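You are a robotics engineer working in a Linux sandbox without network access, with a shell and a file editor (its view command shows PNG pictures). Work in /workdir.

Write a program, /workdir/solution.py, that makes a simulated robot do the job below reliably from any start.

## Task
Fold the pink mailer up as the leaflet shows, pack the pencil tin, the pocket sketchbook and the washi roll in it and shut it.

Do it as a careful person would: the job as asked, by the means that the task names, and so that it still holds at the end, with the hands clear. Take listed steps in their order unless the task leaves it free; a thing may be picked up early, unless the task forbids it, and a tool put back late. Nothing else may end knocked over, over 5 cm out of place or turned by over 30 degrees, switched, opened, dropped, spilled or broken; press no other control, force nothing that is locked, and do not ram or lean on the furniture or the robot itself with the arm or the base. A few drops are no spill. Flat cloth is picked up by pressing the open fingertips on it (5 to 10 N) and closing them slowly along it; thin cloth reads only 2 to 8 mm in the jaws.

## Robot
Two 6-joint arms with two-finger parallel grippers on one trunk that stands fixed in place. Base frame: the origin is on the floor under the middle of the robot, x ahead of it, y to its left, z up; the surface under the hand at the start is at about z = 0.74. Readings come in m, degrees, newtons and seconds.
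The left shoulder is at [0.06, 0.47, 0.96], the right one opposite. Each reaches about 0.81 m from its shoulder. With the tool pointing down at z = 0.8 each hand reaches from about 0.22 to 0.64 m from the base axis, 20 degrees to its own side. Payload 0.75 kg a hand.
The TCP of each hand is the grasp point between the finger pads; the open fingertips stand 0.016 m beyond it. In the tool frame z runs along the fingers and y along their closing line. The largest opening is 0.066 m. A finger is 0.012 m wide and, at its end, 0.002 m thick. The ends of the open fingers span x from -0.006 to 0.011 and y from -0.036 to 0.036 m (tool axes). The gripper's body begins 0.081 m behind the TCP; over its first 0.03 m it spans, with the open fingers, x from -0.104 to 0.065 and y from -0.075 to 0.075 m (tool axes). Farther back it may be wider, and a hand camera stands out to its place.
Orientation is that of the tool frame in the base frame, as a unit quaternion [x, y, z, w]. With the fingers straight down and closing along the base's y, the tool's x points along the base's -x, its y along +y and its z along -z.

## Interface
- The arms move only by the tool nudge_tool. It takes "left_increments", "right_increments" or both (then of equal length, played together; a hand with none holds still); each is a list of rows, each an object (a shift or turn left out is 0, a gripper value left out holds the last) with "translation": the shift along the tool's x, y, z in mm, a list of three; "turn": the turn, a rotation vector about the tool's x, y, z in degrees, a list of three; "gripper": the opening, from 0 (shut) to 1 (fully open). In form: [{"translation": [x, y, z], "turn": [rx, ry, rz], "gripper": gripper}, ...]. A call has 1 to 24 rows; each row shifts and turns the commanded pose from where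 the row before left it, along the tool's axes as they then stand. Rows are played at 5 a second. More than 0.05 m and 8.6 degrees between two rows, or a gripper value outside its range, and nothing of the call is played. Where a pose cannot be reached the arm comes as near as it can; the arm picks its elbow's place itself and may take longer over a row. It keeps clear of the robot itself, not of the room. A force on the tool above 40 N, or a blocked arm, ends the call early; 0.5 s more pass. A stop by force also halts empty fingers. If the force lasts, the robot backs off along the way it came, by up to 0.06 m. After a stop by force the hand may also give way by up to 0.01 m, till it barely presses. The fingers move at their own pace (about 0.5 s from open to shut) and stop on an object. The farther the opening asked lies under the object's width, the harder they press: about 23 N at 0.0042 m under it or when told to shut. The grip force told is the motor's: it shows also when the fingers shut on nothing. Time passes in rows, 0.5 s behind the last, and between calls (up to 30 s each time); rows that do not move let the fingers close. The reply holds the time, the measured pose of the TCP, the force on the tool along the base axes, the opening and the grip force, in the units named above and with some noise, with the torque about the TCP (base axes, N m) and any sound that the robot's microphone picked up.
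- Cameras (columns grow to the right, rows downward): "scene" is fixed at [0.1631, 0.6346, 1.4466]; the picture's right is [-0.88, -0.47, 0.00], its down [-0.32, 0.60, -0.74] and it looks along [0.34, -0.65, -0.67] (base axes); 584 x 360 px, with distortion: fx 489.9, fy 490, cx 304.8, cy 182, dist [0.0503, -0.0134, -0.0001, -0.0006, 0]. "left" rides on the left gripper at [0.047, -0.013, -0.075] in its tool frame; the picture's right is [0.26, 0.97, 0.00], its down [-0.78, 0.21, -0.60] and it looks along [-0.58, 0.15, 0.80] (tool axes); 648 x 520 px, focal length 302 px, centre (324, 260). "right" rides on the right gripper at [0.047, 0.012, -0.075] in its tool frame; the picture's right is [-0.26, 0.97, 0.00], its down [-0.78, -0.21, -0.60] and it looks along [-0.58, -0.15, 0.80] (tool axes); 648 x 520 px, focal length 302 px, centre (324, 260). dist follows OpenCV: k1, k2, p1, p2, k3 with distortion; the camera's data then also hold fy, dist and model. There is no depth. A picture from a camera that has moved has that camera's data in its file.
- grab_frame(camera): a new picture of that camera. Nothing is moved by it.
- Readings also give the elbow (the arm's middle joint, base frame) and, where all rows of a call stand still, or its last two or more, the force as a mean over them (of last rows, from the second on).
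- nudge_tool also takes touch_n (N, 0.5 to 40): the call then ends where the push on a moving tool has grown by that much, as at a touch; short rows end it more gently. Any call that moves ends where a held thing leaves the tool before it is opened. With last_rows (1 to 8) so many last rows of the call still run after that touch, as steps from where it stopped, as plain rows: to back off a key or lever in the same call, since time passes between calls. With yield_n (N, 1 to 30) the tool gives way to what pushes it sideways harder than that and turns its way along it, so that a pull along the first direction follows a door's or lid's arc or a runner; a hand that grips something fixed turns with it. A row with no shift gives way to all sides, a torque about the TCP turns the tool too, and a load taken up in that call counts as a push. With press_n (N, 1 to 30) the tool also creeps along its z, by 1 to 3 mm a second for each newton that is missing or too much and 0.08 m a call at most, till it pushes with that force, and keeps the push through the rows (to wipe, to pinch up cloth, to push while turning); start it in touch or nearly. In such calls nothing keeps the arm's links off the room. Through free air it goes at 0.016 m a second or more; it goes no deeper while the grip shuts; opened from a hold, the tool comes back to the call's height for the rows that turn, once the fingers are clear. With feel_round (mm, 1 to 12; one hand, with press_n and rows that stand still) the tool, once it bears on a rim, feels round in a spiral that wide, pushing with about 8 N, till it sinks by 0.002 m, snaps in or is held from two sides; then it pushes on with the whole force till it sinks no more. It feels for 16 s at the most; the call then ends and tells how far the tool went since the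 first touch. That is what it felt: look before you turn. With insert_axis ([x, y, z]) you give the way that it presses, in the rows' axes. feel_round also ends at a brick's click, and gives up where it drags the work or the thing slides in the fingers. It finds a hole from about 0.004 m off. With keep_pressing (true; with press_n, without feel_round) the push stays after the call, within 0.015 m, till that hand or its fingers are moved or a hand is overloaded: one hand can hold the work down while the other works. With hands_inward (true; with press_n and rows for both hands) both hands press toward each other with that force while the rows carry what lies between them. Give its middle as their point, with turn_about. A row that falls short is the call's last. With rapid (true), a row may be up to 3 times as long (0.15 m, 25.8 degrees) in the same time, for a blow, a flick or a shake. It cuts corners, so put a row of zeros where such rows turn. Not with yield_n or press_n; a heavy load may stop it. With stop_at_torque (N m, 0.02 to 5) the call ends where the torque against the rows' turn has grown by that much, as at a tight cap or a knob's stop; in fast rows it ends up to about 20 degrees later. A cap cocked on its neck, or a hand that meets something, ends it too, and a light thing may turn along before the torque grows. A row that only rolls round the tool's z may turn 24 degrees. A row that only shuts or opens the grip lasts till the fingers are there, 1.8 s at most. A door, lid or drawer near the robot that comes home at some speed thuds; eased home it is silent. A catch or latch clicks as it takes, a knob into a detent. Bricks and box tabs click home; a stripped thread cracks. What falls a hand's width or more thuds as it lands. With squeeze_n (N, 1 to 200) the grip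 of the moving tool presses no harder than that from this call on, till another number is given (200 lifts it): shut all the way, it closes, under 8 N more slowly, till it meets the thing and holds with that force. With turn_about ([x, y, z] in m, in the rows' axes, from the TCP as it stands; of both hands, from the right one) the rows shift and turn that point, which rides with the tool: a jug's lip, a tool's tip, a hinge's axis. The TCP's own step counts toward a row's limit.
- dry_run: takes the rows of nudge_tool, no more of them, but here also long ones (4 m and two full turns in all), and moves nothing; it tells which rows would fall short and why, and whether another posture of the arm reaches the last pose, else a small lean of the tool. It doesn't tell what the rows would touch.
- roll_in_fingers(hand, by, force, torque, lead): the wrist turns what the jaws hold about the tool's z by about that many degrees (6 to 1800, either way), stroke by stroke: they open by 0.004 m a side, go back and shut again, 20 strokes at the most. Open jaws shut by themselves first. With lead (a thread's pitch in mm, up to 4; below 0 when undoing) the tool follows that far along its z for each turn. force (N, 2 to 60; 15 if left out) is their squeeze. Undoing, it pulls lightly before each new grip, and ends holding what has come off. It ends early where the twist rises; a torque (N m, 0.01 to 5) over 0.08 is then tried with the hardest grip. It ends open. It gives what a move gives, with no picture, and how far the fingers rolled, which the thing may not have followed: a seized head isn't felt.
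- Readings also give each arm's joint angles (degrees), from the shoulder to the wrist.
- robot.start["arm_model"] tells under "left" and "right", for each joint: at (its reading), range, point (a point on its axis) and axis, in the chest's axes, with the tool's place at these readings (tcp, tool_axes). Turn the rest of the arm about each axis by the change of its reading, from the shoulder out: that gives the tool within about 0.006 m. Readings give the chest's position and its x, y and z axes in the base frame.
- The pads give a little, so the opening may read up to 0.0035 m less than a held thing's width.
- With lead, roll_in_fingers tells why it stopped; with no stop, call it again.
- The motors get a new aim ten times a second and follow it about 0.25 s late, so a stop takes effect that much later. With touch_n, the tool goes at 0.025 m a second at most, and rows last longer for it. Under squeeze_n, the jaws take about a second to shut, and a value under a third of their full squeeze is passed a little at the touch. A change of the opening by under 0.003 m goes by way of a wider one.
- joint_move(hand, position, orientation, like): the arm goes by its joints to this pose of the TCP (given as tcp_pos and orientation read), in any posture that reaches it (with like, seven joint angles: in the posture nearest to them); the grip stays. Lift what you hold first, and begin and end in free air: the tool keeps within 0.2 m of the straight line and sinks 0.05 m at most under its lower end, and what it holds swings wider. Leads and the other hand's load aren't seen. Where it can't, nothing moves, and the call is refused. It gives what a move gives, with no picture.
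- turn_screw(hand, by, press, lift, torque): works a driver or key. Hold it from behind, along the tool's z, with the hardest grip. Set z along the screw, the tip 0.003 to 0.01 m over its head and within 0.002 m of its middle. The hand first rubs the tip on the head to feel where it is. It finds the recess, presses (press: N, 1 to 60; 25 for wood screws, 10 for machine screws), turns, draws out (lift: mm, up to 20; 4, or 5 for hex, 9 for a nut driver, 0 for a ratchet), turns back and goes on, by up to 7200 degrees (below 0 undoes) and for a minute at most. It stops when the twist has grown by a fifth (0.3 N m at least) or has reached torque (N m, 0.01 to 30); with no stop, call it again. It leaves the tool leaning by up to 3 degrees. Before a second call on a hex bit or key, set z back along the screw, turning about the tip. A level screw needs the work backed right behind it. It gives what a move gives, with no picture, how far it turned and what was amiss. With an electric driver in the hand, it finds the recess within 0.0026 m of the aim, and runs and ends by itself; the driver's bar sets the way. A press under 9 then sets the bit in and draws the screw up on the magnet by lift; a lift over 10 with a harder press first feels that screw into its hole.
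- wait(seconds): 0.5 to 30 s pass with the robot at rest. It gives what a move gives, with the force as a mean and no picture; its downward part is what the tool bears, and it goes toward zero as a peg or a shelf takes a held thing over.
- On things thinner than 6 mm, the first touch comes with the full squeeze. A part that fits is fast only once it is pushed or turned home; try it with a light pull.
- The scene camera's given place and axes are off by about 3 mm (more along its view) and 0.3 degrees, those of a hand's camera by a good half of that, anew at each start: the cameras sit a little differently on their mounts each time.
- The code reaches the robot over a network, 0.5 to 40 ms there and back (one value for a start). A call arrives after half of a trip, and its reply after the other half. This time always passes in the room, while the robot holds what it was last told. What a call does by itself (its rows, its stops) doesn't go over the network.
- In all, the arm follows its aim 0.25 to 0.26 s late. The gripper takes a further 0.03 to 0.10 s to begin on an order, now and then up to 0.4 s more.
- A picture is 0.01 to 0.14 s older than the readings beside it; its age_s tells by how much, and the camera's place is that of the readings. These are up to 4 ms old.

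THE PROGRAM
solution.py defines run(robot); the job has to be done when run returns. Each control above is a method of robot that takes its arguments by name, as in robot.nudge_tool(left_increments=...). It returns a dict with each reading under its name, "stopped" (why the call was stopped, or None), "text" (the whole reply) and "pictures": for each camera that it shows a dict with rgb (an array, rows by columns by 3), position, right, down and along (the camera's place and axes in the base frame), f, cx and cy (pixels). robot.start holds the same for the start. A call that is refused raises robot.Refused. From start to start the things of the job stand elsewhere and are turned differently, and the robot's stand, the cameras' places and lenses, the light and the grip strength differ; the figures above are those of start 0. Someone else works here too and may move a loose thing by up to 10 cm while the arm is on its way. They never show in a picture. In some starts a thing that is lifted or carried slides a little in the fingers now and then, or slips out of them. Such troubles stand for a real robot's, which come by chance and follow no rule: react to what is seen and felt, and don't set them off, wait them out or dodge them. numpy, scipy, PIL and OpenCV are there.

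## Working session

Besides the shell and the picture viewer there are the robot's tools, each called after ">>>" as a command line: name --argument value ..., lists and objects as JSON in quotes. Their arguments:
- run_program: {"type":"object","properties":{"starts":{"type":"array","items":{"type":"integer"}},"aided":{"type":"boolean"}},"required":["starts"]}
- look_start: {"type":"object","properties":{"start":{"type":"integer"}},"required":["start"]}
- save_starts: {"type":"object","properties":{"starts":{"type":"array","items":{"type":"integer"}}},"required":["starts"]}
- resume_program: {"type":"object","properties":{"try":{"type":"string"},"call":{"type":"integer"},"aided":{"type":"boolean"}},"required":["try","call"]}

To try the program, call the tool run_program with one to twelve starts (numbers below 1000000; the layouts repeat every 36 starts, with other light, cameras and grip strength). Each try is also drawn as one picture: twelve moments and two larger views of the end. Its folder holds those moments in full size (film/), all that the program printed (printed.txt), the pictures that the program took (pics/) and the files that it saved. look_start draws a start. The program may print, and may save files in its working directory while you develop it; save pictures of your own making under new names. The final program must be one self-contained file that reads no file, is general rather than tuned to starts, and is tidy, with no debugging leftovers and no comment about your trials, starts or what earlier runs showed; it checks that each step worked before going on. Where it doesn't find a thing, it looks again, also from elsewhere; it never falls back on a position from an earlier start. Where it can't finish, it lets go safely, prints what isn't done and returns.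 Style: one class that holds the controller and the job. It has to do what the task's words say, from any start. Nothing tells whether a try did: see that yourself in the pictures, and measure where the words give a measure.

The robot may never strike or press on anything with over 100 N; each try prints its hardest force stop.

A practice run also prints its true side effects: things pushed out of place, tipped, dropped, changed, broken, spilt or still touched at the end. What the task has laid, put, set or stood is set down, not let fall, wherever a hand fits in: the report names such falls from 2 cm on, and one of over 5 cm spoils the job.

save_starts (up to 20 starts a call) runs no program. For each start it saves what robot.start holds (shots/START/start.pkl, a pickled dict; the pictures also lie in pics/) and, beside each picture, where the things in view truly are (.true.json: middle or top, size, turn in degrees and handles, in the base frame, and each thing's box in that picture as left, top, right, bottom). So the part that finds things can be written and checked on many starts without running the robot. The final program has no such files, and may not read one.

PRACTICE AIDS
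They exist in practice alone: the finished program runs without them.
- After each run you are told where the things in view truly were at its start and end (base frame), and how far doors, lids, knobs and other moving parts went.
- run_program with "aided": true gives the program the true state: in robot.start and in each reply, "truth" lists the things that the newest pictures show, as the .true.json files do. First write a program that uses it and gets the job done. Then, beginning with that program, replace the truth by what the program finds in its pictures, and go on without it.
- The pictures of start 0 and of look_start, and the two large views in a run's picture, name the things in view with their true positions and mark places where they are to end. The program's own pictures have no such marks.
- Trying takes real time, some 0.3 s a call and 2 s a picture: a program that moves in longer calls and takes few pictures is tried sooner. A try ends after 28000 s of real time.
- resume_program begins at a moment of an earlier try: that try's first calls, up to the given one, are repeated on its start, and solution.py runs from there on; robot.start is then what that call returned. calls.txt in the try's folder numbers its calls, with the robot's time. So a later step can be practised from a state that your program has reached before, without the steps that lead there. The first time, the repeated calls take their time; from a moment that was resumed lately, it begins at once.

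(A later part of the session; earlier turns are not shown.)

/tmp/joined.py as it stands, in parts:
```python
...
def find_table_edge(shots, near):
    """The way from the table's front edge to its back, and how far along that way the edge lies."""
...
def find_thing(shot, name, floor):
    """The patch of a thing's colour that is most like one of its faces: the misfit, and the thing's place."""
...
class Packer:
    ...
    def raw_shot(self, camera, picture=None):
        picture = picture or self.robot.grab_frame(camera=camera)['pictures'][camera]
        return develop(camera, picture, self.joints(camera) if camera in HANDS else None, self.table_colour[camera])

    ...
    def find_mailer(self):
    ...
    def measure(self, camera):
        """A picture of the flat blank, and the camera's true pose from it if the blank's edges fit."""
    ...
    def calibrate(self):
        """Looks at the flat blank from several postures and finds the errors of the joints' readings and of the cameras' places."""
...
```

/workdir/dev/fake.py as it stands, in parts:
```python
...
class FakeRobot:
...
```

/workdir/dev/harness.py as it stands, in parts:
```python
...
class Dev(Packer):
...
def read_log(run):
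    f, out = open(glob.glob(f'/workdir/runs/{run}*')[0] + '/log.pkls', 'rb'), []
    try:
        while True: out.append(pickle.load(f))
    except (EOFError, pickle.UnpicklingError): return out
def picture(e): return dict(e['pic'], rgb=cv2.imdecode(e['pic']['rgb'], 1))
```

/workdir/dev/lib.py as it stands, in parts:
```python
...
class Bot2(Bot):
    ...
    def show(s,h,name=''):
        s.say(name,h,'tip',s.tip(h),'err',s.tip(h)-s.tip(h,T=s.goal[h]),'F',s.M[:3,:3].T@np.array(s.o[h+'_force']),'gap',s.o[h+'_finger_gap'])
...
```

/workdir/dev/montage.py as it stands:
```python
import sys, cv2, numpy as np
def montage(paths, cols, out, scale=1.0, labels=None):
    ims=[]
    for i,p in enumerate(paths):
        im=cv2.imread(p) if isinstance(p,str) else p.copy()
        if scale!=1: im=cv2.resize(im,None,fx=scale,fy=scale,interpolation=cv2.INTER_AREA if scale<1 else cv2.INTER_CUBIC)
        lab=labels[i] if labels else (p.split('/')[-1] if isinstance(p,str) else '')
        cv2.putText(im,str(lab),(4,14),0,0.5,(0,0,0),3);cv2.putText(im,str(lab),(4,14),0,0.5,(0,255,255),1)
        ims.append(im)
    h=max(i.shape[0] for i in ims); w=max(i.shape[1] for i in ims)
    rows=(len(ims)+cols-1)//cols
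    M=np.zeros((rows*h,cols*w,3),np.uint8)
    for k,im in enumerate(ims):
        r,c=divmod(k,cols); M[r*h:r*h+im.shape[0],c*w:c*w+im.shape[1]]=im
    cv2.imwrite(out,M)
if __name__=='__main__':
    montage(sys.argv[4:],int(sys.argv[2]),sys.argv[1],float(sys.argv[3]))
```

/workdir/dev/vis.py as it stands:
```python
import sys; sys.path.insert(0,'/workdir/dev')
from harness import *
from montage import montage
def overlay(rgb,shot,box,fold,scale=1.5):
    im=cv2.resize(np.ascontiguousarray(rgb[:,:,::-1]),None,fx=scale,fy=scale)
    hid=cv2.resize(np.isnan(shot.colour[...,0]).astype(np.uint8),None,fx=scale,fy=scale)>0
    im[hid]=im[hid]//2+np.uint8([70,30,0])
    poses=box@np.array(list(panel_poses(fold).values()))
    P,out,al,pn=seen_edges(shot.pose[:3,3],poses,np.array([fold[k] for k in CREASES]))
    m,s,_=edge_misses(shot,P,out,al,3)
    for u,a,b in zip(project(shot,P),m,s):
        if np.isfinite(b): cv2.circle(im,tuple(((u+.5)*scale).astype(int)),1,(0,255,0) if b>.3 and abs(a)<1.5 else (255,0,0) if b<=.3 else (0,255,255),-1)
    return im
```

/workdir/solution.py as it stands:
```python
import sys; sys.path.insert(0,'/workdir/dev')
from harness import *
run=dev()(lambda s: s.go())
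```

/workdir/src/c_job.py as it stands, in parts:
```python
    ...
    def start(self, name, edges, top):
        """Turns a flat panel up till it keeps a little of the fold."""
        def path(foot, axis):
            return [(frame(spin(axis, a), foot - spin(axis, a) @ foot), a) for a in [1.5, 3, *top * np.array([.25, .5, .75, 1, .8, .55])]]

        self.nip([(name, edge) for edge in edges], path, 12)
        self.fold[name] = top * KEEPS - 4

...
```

```bash
cd /workdir; sed -i 's/s.go()/s.go(1)/' solution.py; cat > dev/t35.py <<'EOF'
from fake import *
s=Dev(FakeRobot(29)); s.say=print
s.find_mailer(); print(s.box[:2,3],s.rear)
s.robot.r.grab_frame=lambda camera:{'pictures':s.robot.start['pictures']}
print(len(s.measure('right')),len(s.measure('scene')),len(s.measure('left')),s.table_colour)
t=time.time()
s.measure=lambda c:[(s.raw_shot(c),s.raw_shot(c).pose,np.eye(6))]
shots=s.calibrate(); print(time.time()-t)
print(find_table_edge(shots[-1:],s.box[:3,3]))
for n in THINGS: print(find_thing(shots[1],n,s.floor))
EOF
cd dev; OMP_NUM_THREADS=1 python t35.py 2>&1 | tail -40 | cut -c1-200
```

```text
[372. -80.] 646.0789350635134
measure right 259.0 288.0
measure scene 365.0 369.0
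measure left 57.0 60.0
1 1 0 {'scene': array([ 5.2, -0.1, -0. ]), 'left': array([ 5.2,  0. , -0.1]), 'right': array([ 5.1, -0. ,  0. ])}
travel right 25 14 8
NOTE 
travel left 31 14 11
NOTE 
Traceback (most recent call last):
  File "/workdir/dev/t35.py", line 8, in <module>
    shots=s.calibrate(); print(time.time()-t)
  File "/tmp/joined.py", line 1027, in calibrate
    views += self.measure(hand)
             ~~~~~~~~~~~~^^^^^^
  File "/workdir/dev/t35.py", line 7, in <lambda>
    s.measure=lambda c:[(s.raw_shot(c),s.raw_shot(c).pose,np.eye(6))]
                         ~~~~~~~~~~^^^
  File "/tmp/joined.py", line 947, in raw_shot
    picture = picture or self.robot.grab_frame(camera=camera)['pictures'][camera]
                         ~~~~~~~~~~~~~~~~~~~~~^^^^^^^^^^^^^^^
  File "/workdir/dev/harness.py", line 27, in call
    pickle.dump(dict(n=d.n, cam=a['camera'], pic=pic, truth=t, state=d.state(),
    ~~~~~~~~~~~^^^^^^^^^^^^^^^^^^^^^^^^^^^^^^^^^^^^^^^^^^^^^^^^^^^^^^^^^^^^^^^^
_pickle.PicklingError: Can't pickle <function <lambda> at 0x7f8e65dda340>: attribute lookup <lambda> on __main__ failed
```

```bash
cd /workdir/dev; sed -i 's/^s.measure=/Dev.measure=/; s/lambda c:\[/lambda s,c:[/; s/s.say=print/Dev.say=lambda s,*a: a[0] not in ("NOTE","travel") and print(*a)/' t35.py;  OMP_NUM_THREADS=1 python t35.py 2>&1 | tail -20 | cut -c1-200
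```

```text
[372. -80.] 646.0789350635134
measure right 259.0 288.0
measure scene 365.0 369.0
measure left 57.0 60.0
1 1 0 {'scene': array([ 5.2, -0.1, -0. ]), 'left': array([ 5.2,  0. , -0.1]), 'right': array([ 5.1, -0. ,  0. ])}
calibrated 2.6066830785092726e-25 87 [0. 0. 0. 0. 0. 0.] [0. 0. 0. 0. 0. 0.]
1.4366369247436523
(array([1., 0., 0.]), np.float64(240.0))
(np.float64(5.1397705078125), Place(pose=array([[  1. ,  -0. ,   0. , 515.4],
       [  0. ,   1. ,   0. , 258.5],
       [  0. ,   0. ,   1. , 746. ],
       [  0. ,   0. ,   0. ,   1. ]]), size=(34, 72, 16)))
(np.float64(1.3087997436523438), Place(pose=array([[  0.2,  -1. ,   0. , 362.3],
       [  1. ,   0.2,   0. , 268.6],
       [  0. ,   0. ,   1. , 746. ],
       [  0. ,   0. ,   0. ,   1. ]]), size=(50, 38, 17)))
(np.float64(13.526674270629883), Place(pose=array([[ -0.9,  -0.5,   0. , 423.7],
       [  0.5,  -0.9,   0. , 270.7],
       [  0. ,   0. ,   1. , 746. ],
       [  0. ,   0. ,   0. ,   1. ]]), size=(16, 44, 44)))
```

```bash
cd /workdir; sed -i 's/s.go(1)/s.go(3)/' solution.py
```

```text
(no output)
```

>>> run_program --starts '[25,20]' --aided true

```text
start 25: the program ran to its end; ended at 106 s after 38 calls; force stops 0; side effects: none; picture: runs/082_start25/film.png
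truly, at the start (base frame, m): pink mailer middle [0.337, -0.049, 0.741], turned -84.0 degrees; pencil tin middle [0.524, 0.239, 0.754], turned -85.0 degrees; pink mailer inside top [0.341, -0.049, 0.743], turned -84.0 degrees; pocket sketchbook middle [0.37, 0.239, 0.754], turned -6.0 degrees; washi roll middle [0.448, 0.239, 0.754], turned -90.0 degrees; pink mailer back wall middle [0.419, -0.041, 0.741], turned to -0.0 degrees (shut 90.0, open 0.0); pink mailer front wall middle [0.254, -0.058, 0.741], turned to 0.0 degrees (shut 90.0, open 0.0); pink mailer left outer wall middle [0.325, 0.065, 0.741], turned to -0.0 degrees (shut 90.0, open 0.0); pink mailer right outer wall middle [0.348, -0.164, 0.741], turned to -0.0 degrees (shut 90.0, open 0.0); pink mailer left back ear middle [0.408, 0.061, 0.741], turned to 0.0 degrees (shut 90.0, open 0.0); pink mailer right back ear middle [0.428, -0.143, 0.741], turned to 0.0 degrees (shut 90.0, open 0.0); pink mailer left front ear middle [0.245, 0.044, 0.741], turned to -0.0 degrees (shut 90.0, open 0.0); pink mailer right front ear middle [0.266, -0.16, 0.741], turned to -0.0 degrees (shut 90.0, open 0.0); order board middle [0.448, 0.239, 0.745], turned -90.0 degrees; pink mailer left wall top middle [0.322, 0.1, 0.741], turned to -0.0 degrees (shut 90.0, open 0.0); pink mailer lid middle [0.5, -0.033, 0.741], turned to -0.0 degrees (shut 90.0, open 0.0)
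truly, at the end (base frame, m): pink mailer middle [0.337, -0.049, 0.741], turned -84.0 degrees; pencil tin middle [0.524, 0.239, 0.754], turned -85.0 degrees; pink mailer inside top [0.341, -0.049, 0.743], turned -84.0 degrees; pocket sketchbook middle [0.37, 0.239, 0.754], turned -6.0 degrees; washi roll middle [0.448, 0.239, 0.754], turned -90.0 degrees; pink mailer right inner wall middle [0.355, -0.232, 0.741], turned to -0.0 degrees (shut 90.0, open 0.0); pink mailer right wall top middle [0.352, -0.199, 0.741], turned to -0.0 degrees (shut 90.0, open 0.0); pink mailer right outer wall middle [0.348, -0.164, 0.741], turned to -0.0 degrees (shut 90.0, open 0.0); pink mailer right back ear middle [0.428, -0.143, 0.741], turned to 0.0 degrees (shut 90.0, open 0.0); pink mailer right front ear middle [0.266, -0.16, 0.741], turned to -0.0 degrees (shut 90.0, open 0.0); pink mailer right lid wing middle [0.51, -0.128, 0.741], turned to 0.0 degrees (shut 90.0, open 0.0); pink mailer back wall middle [0.419, -0.041, 0.741], turned to -0.0 degrees (shut 90.0, open 0.0); pink mailer front wall middle [0.254, -0.058, 0.741], turned to 0.0 degrees (shut 90.0, open 0.0); pink mailer lid middle [0.5, -0.033, 0.741], turned to -0.0 degrees (shut 90.0, open 0.0); order board middle [0.448, 0.239, 0.745], turned -90.0 degrees; pink mailer left inner wall middle [0.318, 0.133, 0.741], turned to -0.0 degrees (shut 90.0, open 0.0)
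truly, parts that move: pink mailer back wall turns from 90 (shut) to 0 (open) degrees: -0 at the start, -0 to -0 on the way, -0 at the end; pink mailer front wall turns from 90 (shut) to 0 (open) degrees: 0 at the start, 0 to 0 on the way, 0 at the end; pink mailer left outer wall turns from 90 (shut) to 0 (open) degrees: -0 at the start, -0 to -0 on the way, -0 at the end; pink mailer right outer wall turns from 90 (shut) to 0 (open) degrees: -0 at the start, -0 to -0 on the way, -0 at the end; pink mailer left back ear turns from 90 (shut) to 0 (open) degrees: 0 at the start, 0 to 0 on the way, 0 at the end; pink mailer right back ear turns from 90 (shut) to 0 (open) degrees: 0 at the start, 0 to 0 on the way, 0 at the end; pink mailer left front ear turns from 90 (shut) to 0 (open) degrees: -0 at the start, -0 to -0 on the way, -0 at the end; pink mailer right front ear turns from 90 (shut) to 0 (open) degrees: -0 at the start, -0 to -0 on the way, -0 at the end

start 20: the program ran to its end; ended at 113 s after 40 calls; force stops 0; side effects: none; picture: runs/082_start20/film.png
truly, at the start (base frame, m): pink mailer middle [0.368, -0.08, 0.741], turned -75.0 degrees; pencil tin middle [0.601, 0.235, 0.754], turned -80.0 degrees; pink mailer inside top [0.371, -0.079, 0.743], turned -75.0 degrees; pocket sketchbook middle [0.447, 0.221, 0.754], turned -1.0 degrees; washi roll middle [0.525, 0.228, 0.754], turned -85.0 degrees; pink mailer right outer wall middle [0.398, -0.191, 0.741], turned to -0.0 degrees (shut 90.0, open 0.0); pink mailer back wall middle [0.448, -0.058, 0.741], turned to -0.0 degrees (shut 90.0, open 0.0); pink mailer right back ear middle [0.473, -0.158, 0.741], turned to 0.0 degrees (shut 90.0, open 0.0); pink mailer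 front wall middle [0.288, -0.102, 0.741], turned to 0.0 degrees (shut 90.0, open 0.0); pink mailer right wall top middle [0.407, -0.225, 0.741], turned to -0.0 degrees (shut 90.0, open 0.0); pink mailer right front ear middle [0.316, -0.201, 0.741], turned to -0.0 degrees (shut 90.0, open 0.0); pink mailer right inner wall middle [0.416, -0.258, 0.741], turned to -0.0 degrees (shut 90.0, open 0.0); pink mailer lid middle [0.526, -0.037, 0.741], turned to -0.0 degrees (shut 90.0, open 0.0); pink mailer right lid wing middle [0.551, -0.129, 0.741], turned to 0.0 degrees (shut 90.0, open 0.0); pink mailer left back ear middle [0.419, 0.04, 0.741], turned to 0.0 degrees (shut 90.0, open 0.0); pink mailer left outer wall middle [0.337, 0.03, 0.741], turned to -0.0 degrees (shut 90.0, open 0.0)
truly, at the end (base frame, m): pink mailer middle [0.368, -0.08, 0.741], turned -75.0 degrees; pencil tin middle [0.601, 0.235, 0.754], turned -80.0 degrees; pink mailer inside top [0.371, -0.079, 0.743], turned -75.0 degrees; pocket sketchbook middle [0.447, 0.221, 0.754], turned -1.0 degrees; washi roll middle [0.525, 0.228, 0.754], turned -85.0 degrees; pink mailer right front ear middle [0.316, -0.201, 0.741], turned to -0.0 degrees (shut 90.0, open 0.0); pink mailer right outer wall middle [0.398, -0.191, 0.741], turned to -0.0 degrees (shut 90.0, open 0.0); pink mailer right wall top middle [0.407, -0.225, 0.741], turned to -0.0 degrees (shut 90.0, open 0.0); pink mailer right inner wall middle [0.416, -0.258, 0.741], turned to -0.0 degrees (shut 90.0, open 0.0); pink mailer front wall middle [0.288, -0.102, 0.741], turned to 0.0 degrees (shut 90.0, open 0.0); pink mailer right back ear middle [0.473, -0.158, 0.741], turned to 0.0 degrees (shut 90.0, open 0.0); pink mailer back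 wall middle [0.448, -0.058, 0.741], turned to -0.0 degrees (shut 90.0, open 0.0); pink mailer right lid wing middle [0.551, -0.129, 0.741], turned to 0.0 degrees (shut 90.0, open 0.0); pink mailer left front ear middle [0.262, -0.003, 0.741], turned to -0.0 degrees (shut 90.0, open 0.0); pink mailer left outer wall middle [0.337, 0.03, 0.741], turned to -0.0 degrees (shut 90.0, open 0.0); pink mailer lid middle [0.526, -0.037, 0.741], turned to -0.0 degrees (shut 90.0, open 0.0)
truly, parts that move: pink mailer right outer wall turns from 90 (shut) to 0 (open) degrees: -0 at the start, -0 to -0 on the way, -0 at the end; pink mailer back wall turns from 90 (shut) to 0 (open) degrees: -0 at the start, -0 to -0 on the way, -0 at the end; pink mailer right back ear turns from 90 (shut) to 0 (open) degrees: 0 at the start, 0 to 0 on the way, 0 at the end; pink mailer front wall turns from 90 (shut) to 0 (open) degrees: 0 at the start, 0 to 0 on the way, 0 at the end; pink mailer right wall top turns from 90 (shut) to 0 (open) degrees: -0 at the start, -0 to -0 on the way, -0 at the end; pink mailer right front ear turns from 90 (shut) to 0 (open) degrees: -0 at the start, -0 to -0 on the way, -0 at the end; pink mailer right inner wall turns from 90 (shut) to 0 (open) degrees: -0 at the start, -0 to -0 on the way, -0 at the end; pink mailer lid turns from 90 (shut) to 0 (open) degrees: -0 at the start, -0 to -0 on the way, -0 at the end
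```

```bash
cd /workdir; for r in $(ls runs | tail -2); do echo == $r; ./o $r; done
```

```text
== 082_start20
0 MARK STAGE find the mailer and the things 0s cpu1
40 HALT the right camera does not see the mailer
40 MARK end 72s cpu4
== 082_start25
0 MARK STAGE find the mailer and the things 0s cpu1
38 HALT the right camera does not see the mailer
38 MARK end 68s cpu4
```

```bash
cd /workdir; grep -h -e measure runs/082_start2?/out.txt | tr '\n' ';'; cat > dev/show.py <<'EOF'
from vis import *
# show.py RUN cols scale n,n,n [o] : o = overlay the state that followed
log=read_log(sys.argv[1])
ns=[int(x) for x in sys.argv[4].split(',')] if sys.argv[4]!='all' else [r['n'] for r in log]
rs=[r for r in log if r['n'] in ns]
ims=[np.ascontiguousarray(picture(r)['rgb'][:,:,::-1]) for r in rs]
montage(ims,int(sys.argv[2]),'/workdir/view/a.png',float(sys.argv[3]),[f"{r['n']} {r['cam']}" for r in rs])
if len(sys.argv)>5: print(' '.join(f"{r['n']}{r['cam'][0]}" for r in log))
EOF
cd dev; python show.py 082_start25 4 .5 all
```

```text
3 measure left 177.0 200.0;6 measure left 185.0 199.0;10 measure left 192.0 200.0;14 measure left 156.0 163.0;19 measure right 180.0 201.0;22 measure right 9.0 199.0;26 measure right 1.0 170.0;28 measure right 3.0 92.0;32 measure right 7.0 137.0;34 measure right 16.0 276.0;36 measure right 5.0 97.0;40 measure right 10.0 227.0;3 measure left 187.0 191.0;6 measure left 217.0 241.0;10 measure left 161.0 174.0;14 measure left 134.0 155.0;19 measure right 146.0 167.0;22 measure right 1.0 109.0;26 measure right 7.0 117.0;28 measure right 3.0 158.0;32 measure right 10.0 315.0;34 measure right 8.0 146.0;36 measure right 23.0 314.0;38 measure right 1.0 109.0;
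```

View /workdir/view/a.png

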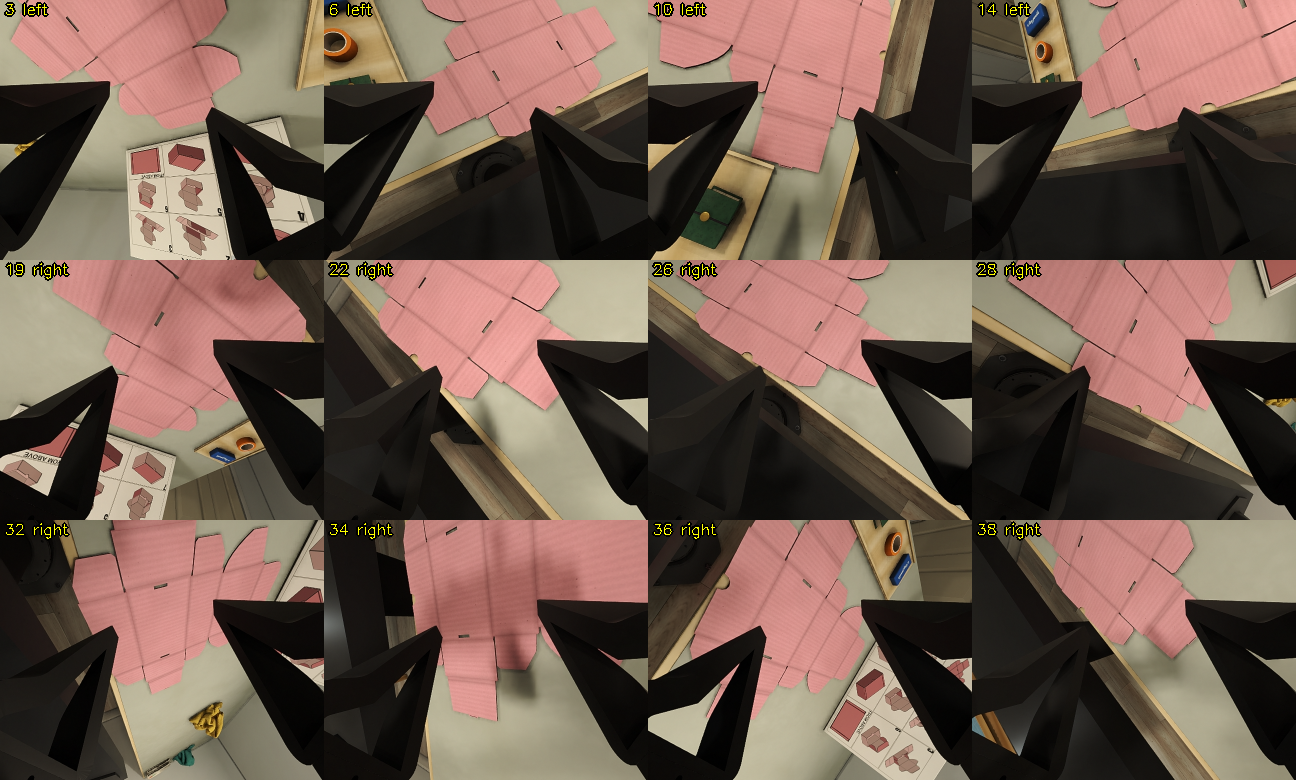

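```bash
cd /workdir; ls; wc -l src/*; cat dev/harness.py
```

```text
dev
o
pics
runs
shots
solution.py
src
src_0430
start0
view
  334 src/a_geom.py
  288 src/a_vision.py
  317 src/b_motion.py
  166 src/b_sight.py
  466 src/c_job.py
  139 src/d_steps.py
 1710 total
import sys, pickle, traceback, time, os, glob
sys.path.insert(0, '/workdir/dev')
PARTS = sorted(f for f in os.listdir('/workdir/src') if f.endswith('.py'))
SOURCE = '\n'.join(open('/workdir/src/' + f).read() for f in PARTS)
open(f'/tmp/joined{os.getpid()}.py', 'w').write(SOURCE); os.replace(f'/tmp/joined{os.getpid()}.py', '/tmp/joined.py')
exec(compile(SOURCE, '/tmp/joined.py', 'exec'))
cv2.setNumThreads(1)
np.set_printoptions(precision=1, suppress=True, linewidth=200)
def ab(k): return ''.join(w[0] for w in k.split()).upper()
def mm(T): T = T.copy(); T[:3, 3] *= 1000; return T

class Counting:
    def __init__(s, robot, dev): s.r, s.dev, s.start, s.Refused = robot, dev, robot.start, getattr(robot, 'Refused', Exception)
    def __getattr__(s, k):
        def call(**a):
            o = getattr(s.r, k)(**a); d = s.dev; d.n += 1
            for l in o.get('text', '').split('\n'):
                if k != 'grab_frame' and (':' not in l[:22] and 'joints allow' not in l or 'sound' in l or 'heard' in l): d.say('NOTE', l[:160])
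            if o.get('stopped'): d.say('STOP', o['stopped'][:150])
            if k != 'grab_frame':
                for h in HANDS:
                    if norm(o[h + '_force']) > 34: d.say('force', h, np.array(o[h + '_force']))
            else:
                t = {t['name'].replace('pink mailer ', ''): t for t in o.get('truth', [])}
                d.truth = t if a['camera'] == 'scene' else {**d.truth, **t}
                pic = dict(o['pictures'][a['camera']]); pic['rgb'] = cv2.imencode('.png', pic['rgb'])[1]
                pickle.dump(dict(n=d.n, cam=a['camera'], pic=pic, truth=t, state=d.state(),
                                 now={k: v for k, v in d.now.items() if k not in ('pictures', 'truth', 'text')}), d.log); d.log.flush()
            return o
        return call

def true_state(truth, fold):
    fold = {**fold, **{k: t['now'] for k, t in truth.items() if k in CREASES}}
    m = truth.get('pink mailer')
    if not m: return fold, None
    A, B, yaw = [[0, 0]], [np.array(m['centre'][:2]) * 1000], m['yaw']
    for k, t in truth.items():
        if k in CREASES and PANELS[k].parent == 'base':
            A.append(PANELS[k].hinge[:2]); B.append(np.array(t['pivot'][:2]) * 1000)
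    A, B = np.array(A), np.array(B); a, b = A - A.mean(0), B - B.mean(0)
    if len(A) > 3: yaw += np.clip(wrap(np.degrees(np.arctan2((a[:, 0] * b[:, 1] - a[:, 1] * b[:, 0]).sum(), (a * b).sum())) - yaw), -.5, .5)
    return fold, planar(*(B.mean(0) - spin(Z, yaw)[:2, :2] @ A.mean(0)), yaw)

class Dev(Packer):
    def __init__(s, robot, resume=None):
        s.n, s.log, s.f, s.t0, s.truth, s.stage, s.O = 0, open('log.pkls', 'wb'), open('out.txt', 'w', buffering=1), time.time(), {}, 0, np.eye(4)
        super().__init__(Counting(robot, s))
        if resume: s.__dict__.update(pickle.load(open(glob.glob(f'/workdir/runs/{resume[0]}*')[0] + f'/state{resume[1]}.pkl', 'rb')))
    def state(s): return {k: v for k, v in s.__dict__.items() if k not in ('robot', 'now', 'log', 'f', 't0', 'truth', 'seen')}
    def say(s, *a): print(s.n, *[round(float(x), 1) if isinstance(x, float) else x for x in a], file=s.f)
    def mark(s, name=''):
        pickle.dump(s.state(), open(f'state{s.n}.pkl', 'wb')); s.say('MARK', name or '', f'{time.time() - s.t0:.0f}s cpu{time.process_time():.0f}')
    def peek(s, *cams):
        s.truth = {}
        for c in cams or ['scene']: s.robot.grab_frame(camera=c)
        fold, box = true_state(s.truth, s.fold)
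        D = inv(s.box) @ s.O @ box if box is not None else np.eye(4)
        return ' '.join(f'{ab(k)}={v:.0f}' for k, v in fold.items() if abs(v - s.fold[k]) > 1.4) + f' | {D[0, 3]:.0f} {D[1, 3]:.0f} {heading(D[:, 0]):.1f} t{s.truth.get("pink mailer", {}).get("tilt")}'
    def survey(s, shots):
        super().survey(shots)
        _, box = true_state({t['name'].replace('pink mailer ', ''): t for t in s.robot.start.get('truth', [])}, s.fold)
        if box is not None: s.O = s.box @ inv(box); s.say('frame', s.box[:2, 3] - box[:2, 3], heading(s.O[:, 0]))
        s.say('survey', heading(s.ahead), s.front, s.rear, s.tray.pose[:2, 3], heading(s.tray.pose[:, 0]))
    def checked(s, fit, moved):
        fold, box = true_state(s.truth, fit.fold)
        a, n = sum(fit.found.values()); D = inv(s.box) @ fit.box
        text = ' '.join(f'{ab(k)}={v:.0f}' + (f'(!{fold[k]:.0f})' if abs(v - fold[k]) > 3 else '') for k, v in fit.fold.items()
                        if k in moved or abs(v - s.fold[k]) > 3 or abs(v - fold[k]) > 3)
        if box is not None:
            E = inv(s.O @ box) @ fit.box; text += f' err {E[0, 3]:.1f} {E[1, 3]:.1f} {heading(E[:, 0]):.1f}' + (f' TILT {s.truth["pink mailer"]["tilt"]}' if s.truth['pink mailer']['tilt'] > 1 else '')
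        s.say('LOOK', f'{a:.0f}/{n:.0f} ({fit.box[0, 3]:.0f},{fit.box[1, 3]:.0f},{heading(fit.box[:, 0]):.0f}) d({D[0, 3]:.0f},{D[1, 3]:.0f},{heading(D[:, 0]):.0f})', text)
    def go(s, last=8):
        for s.stage, (name, step) in list(enumerate(s.steps()))[s.stage:last]:
            s.mark('STAGE ' + name); step()
        s.stage += 1; s.say('FINISHED')

def dev(resume=None, cls=None):
    def deco(f):
        def run(robot):
            d = (cls or Dev)(robot, resume)
            try: f(d)
            except Halt as e: d.say('HALT', e)
            except Exception: d.say('\n'.join(l[:150] for l in traceback.format_exc().split('\n') if '^^' not in l)[-700:])
            d.mark('end')
        return run
    return deco

def read_log(run):
    f, out = open(glob.glob(f'/workdir/runs/{run}*')[0] + '/log.pkls', 'rb'), []
    try:
        while True: out.append(pickle.load(f))
    except (EOFError, pickle.UnpicklingError): return out
def picture(e): return dict(e['pic'], rgb=cv2.imdecode(e['pic']['rgb'], 1))
```

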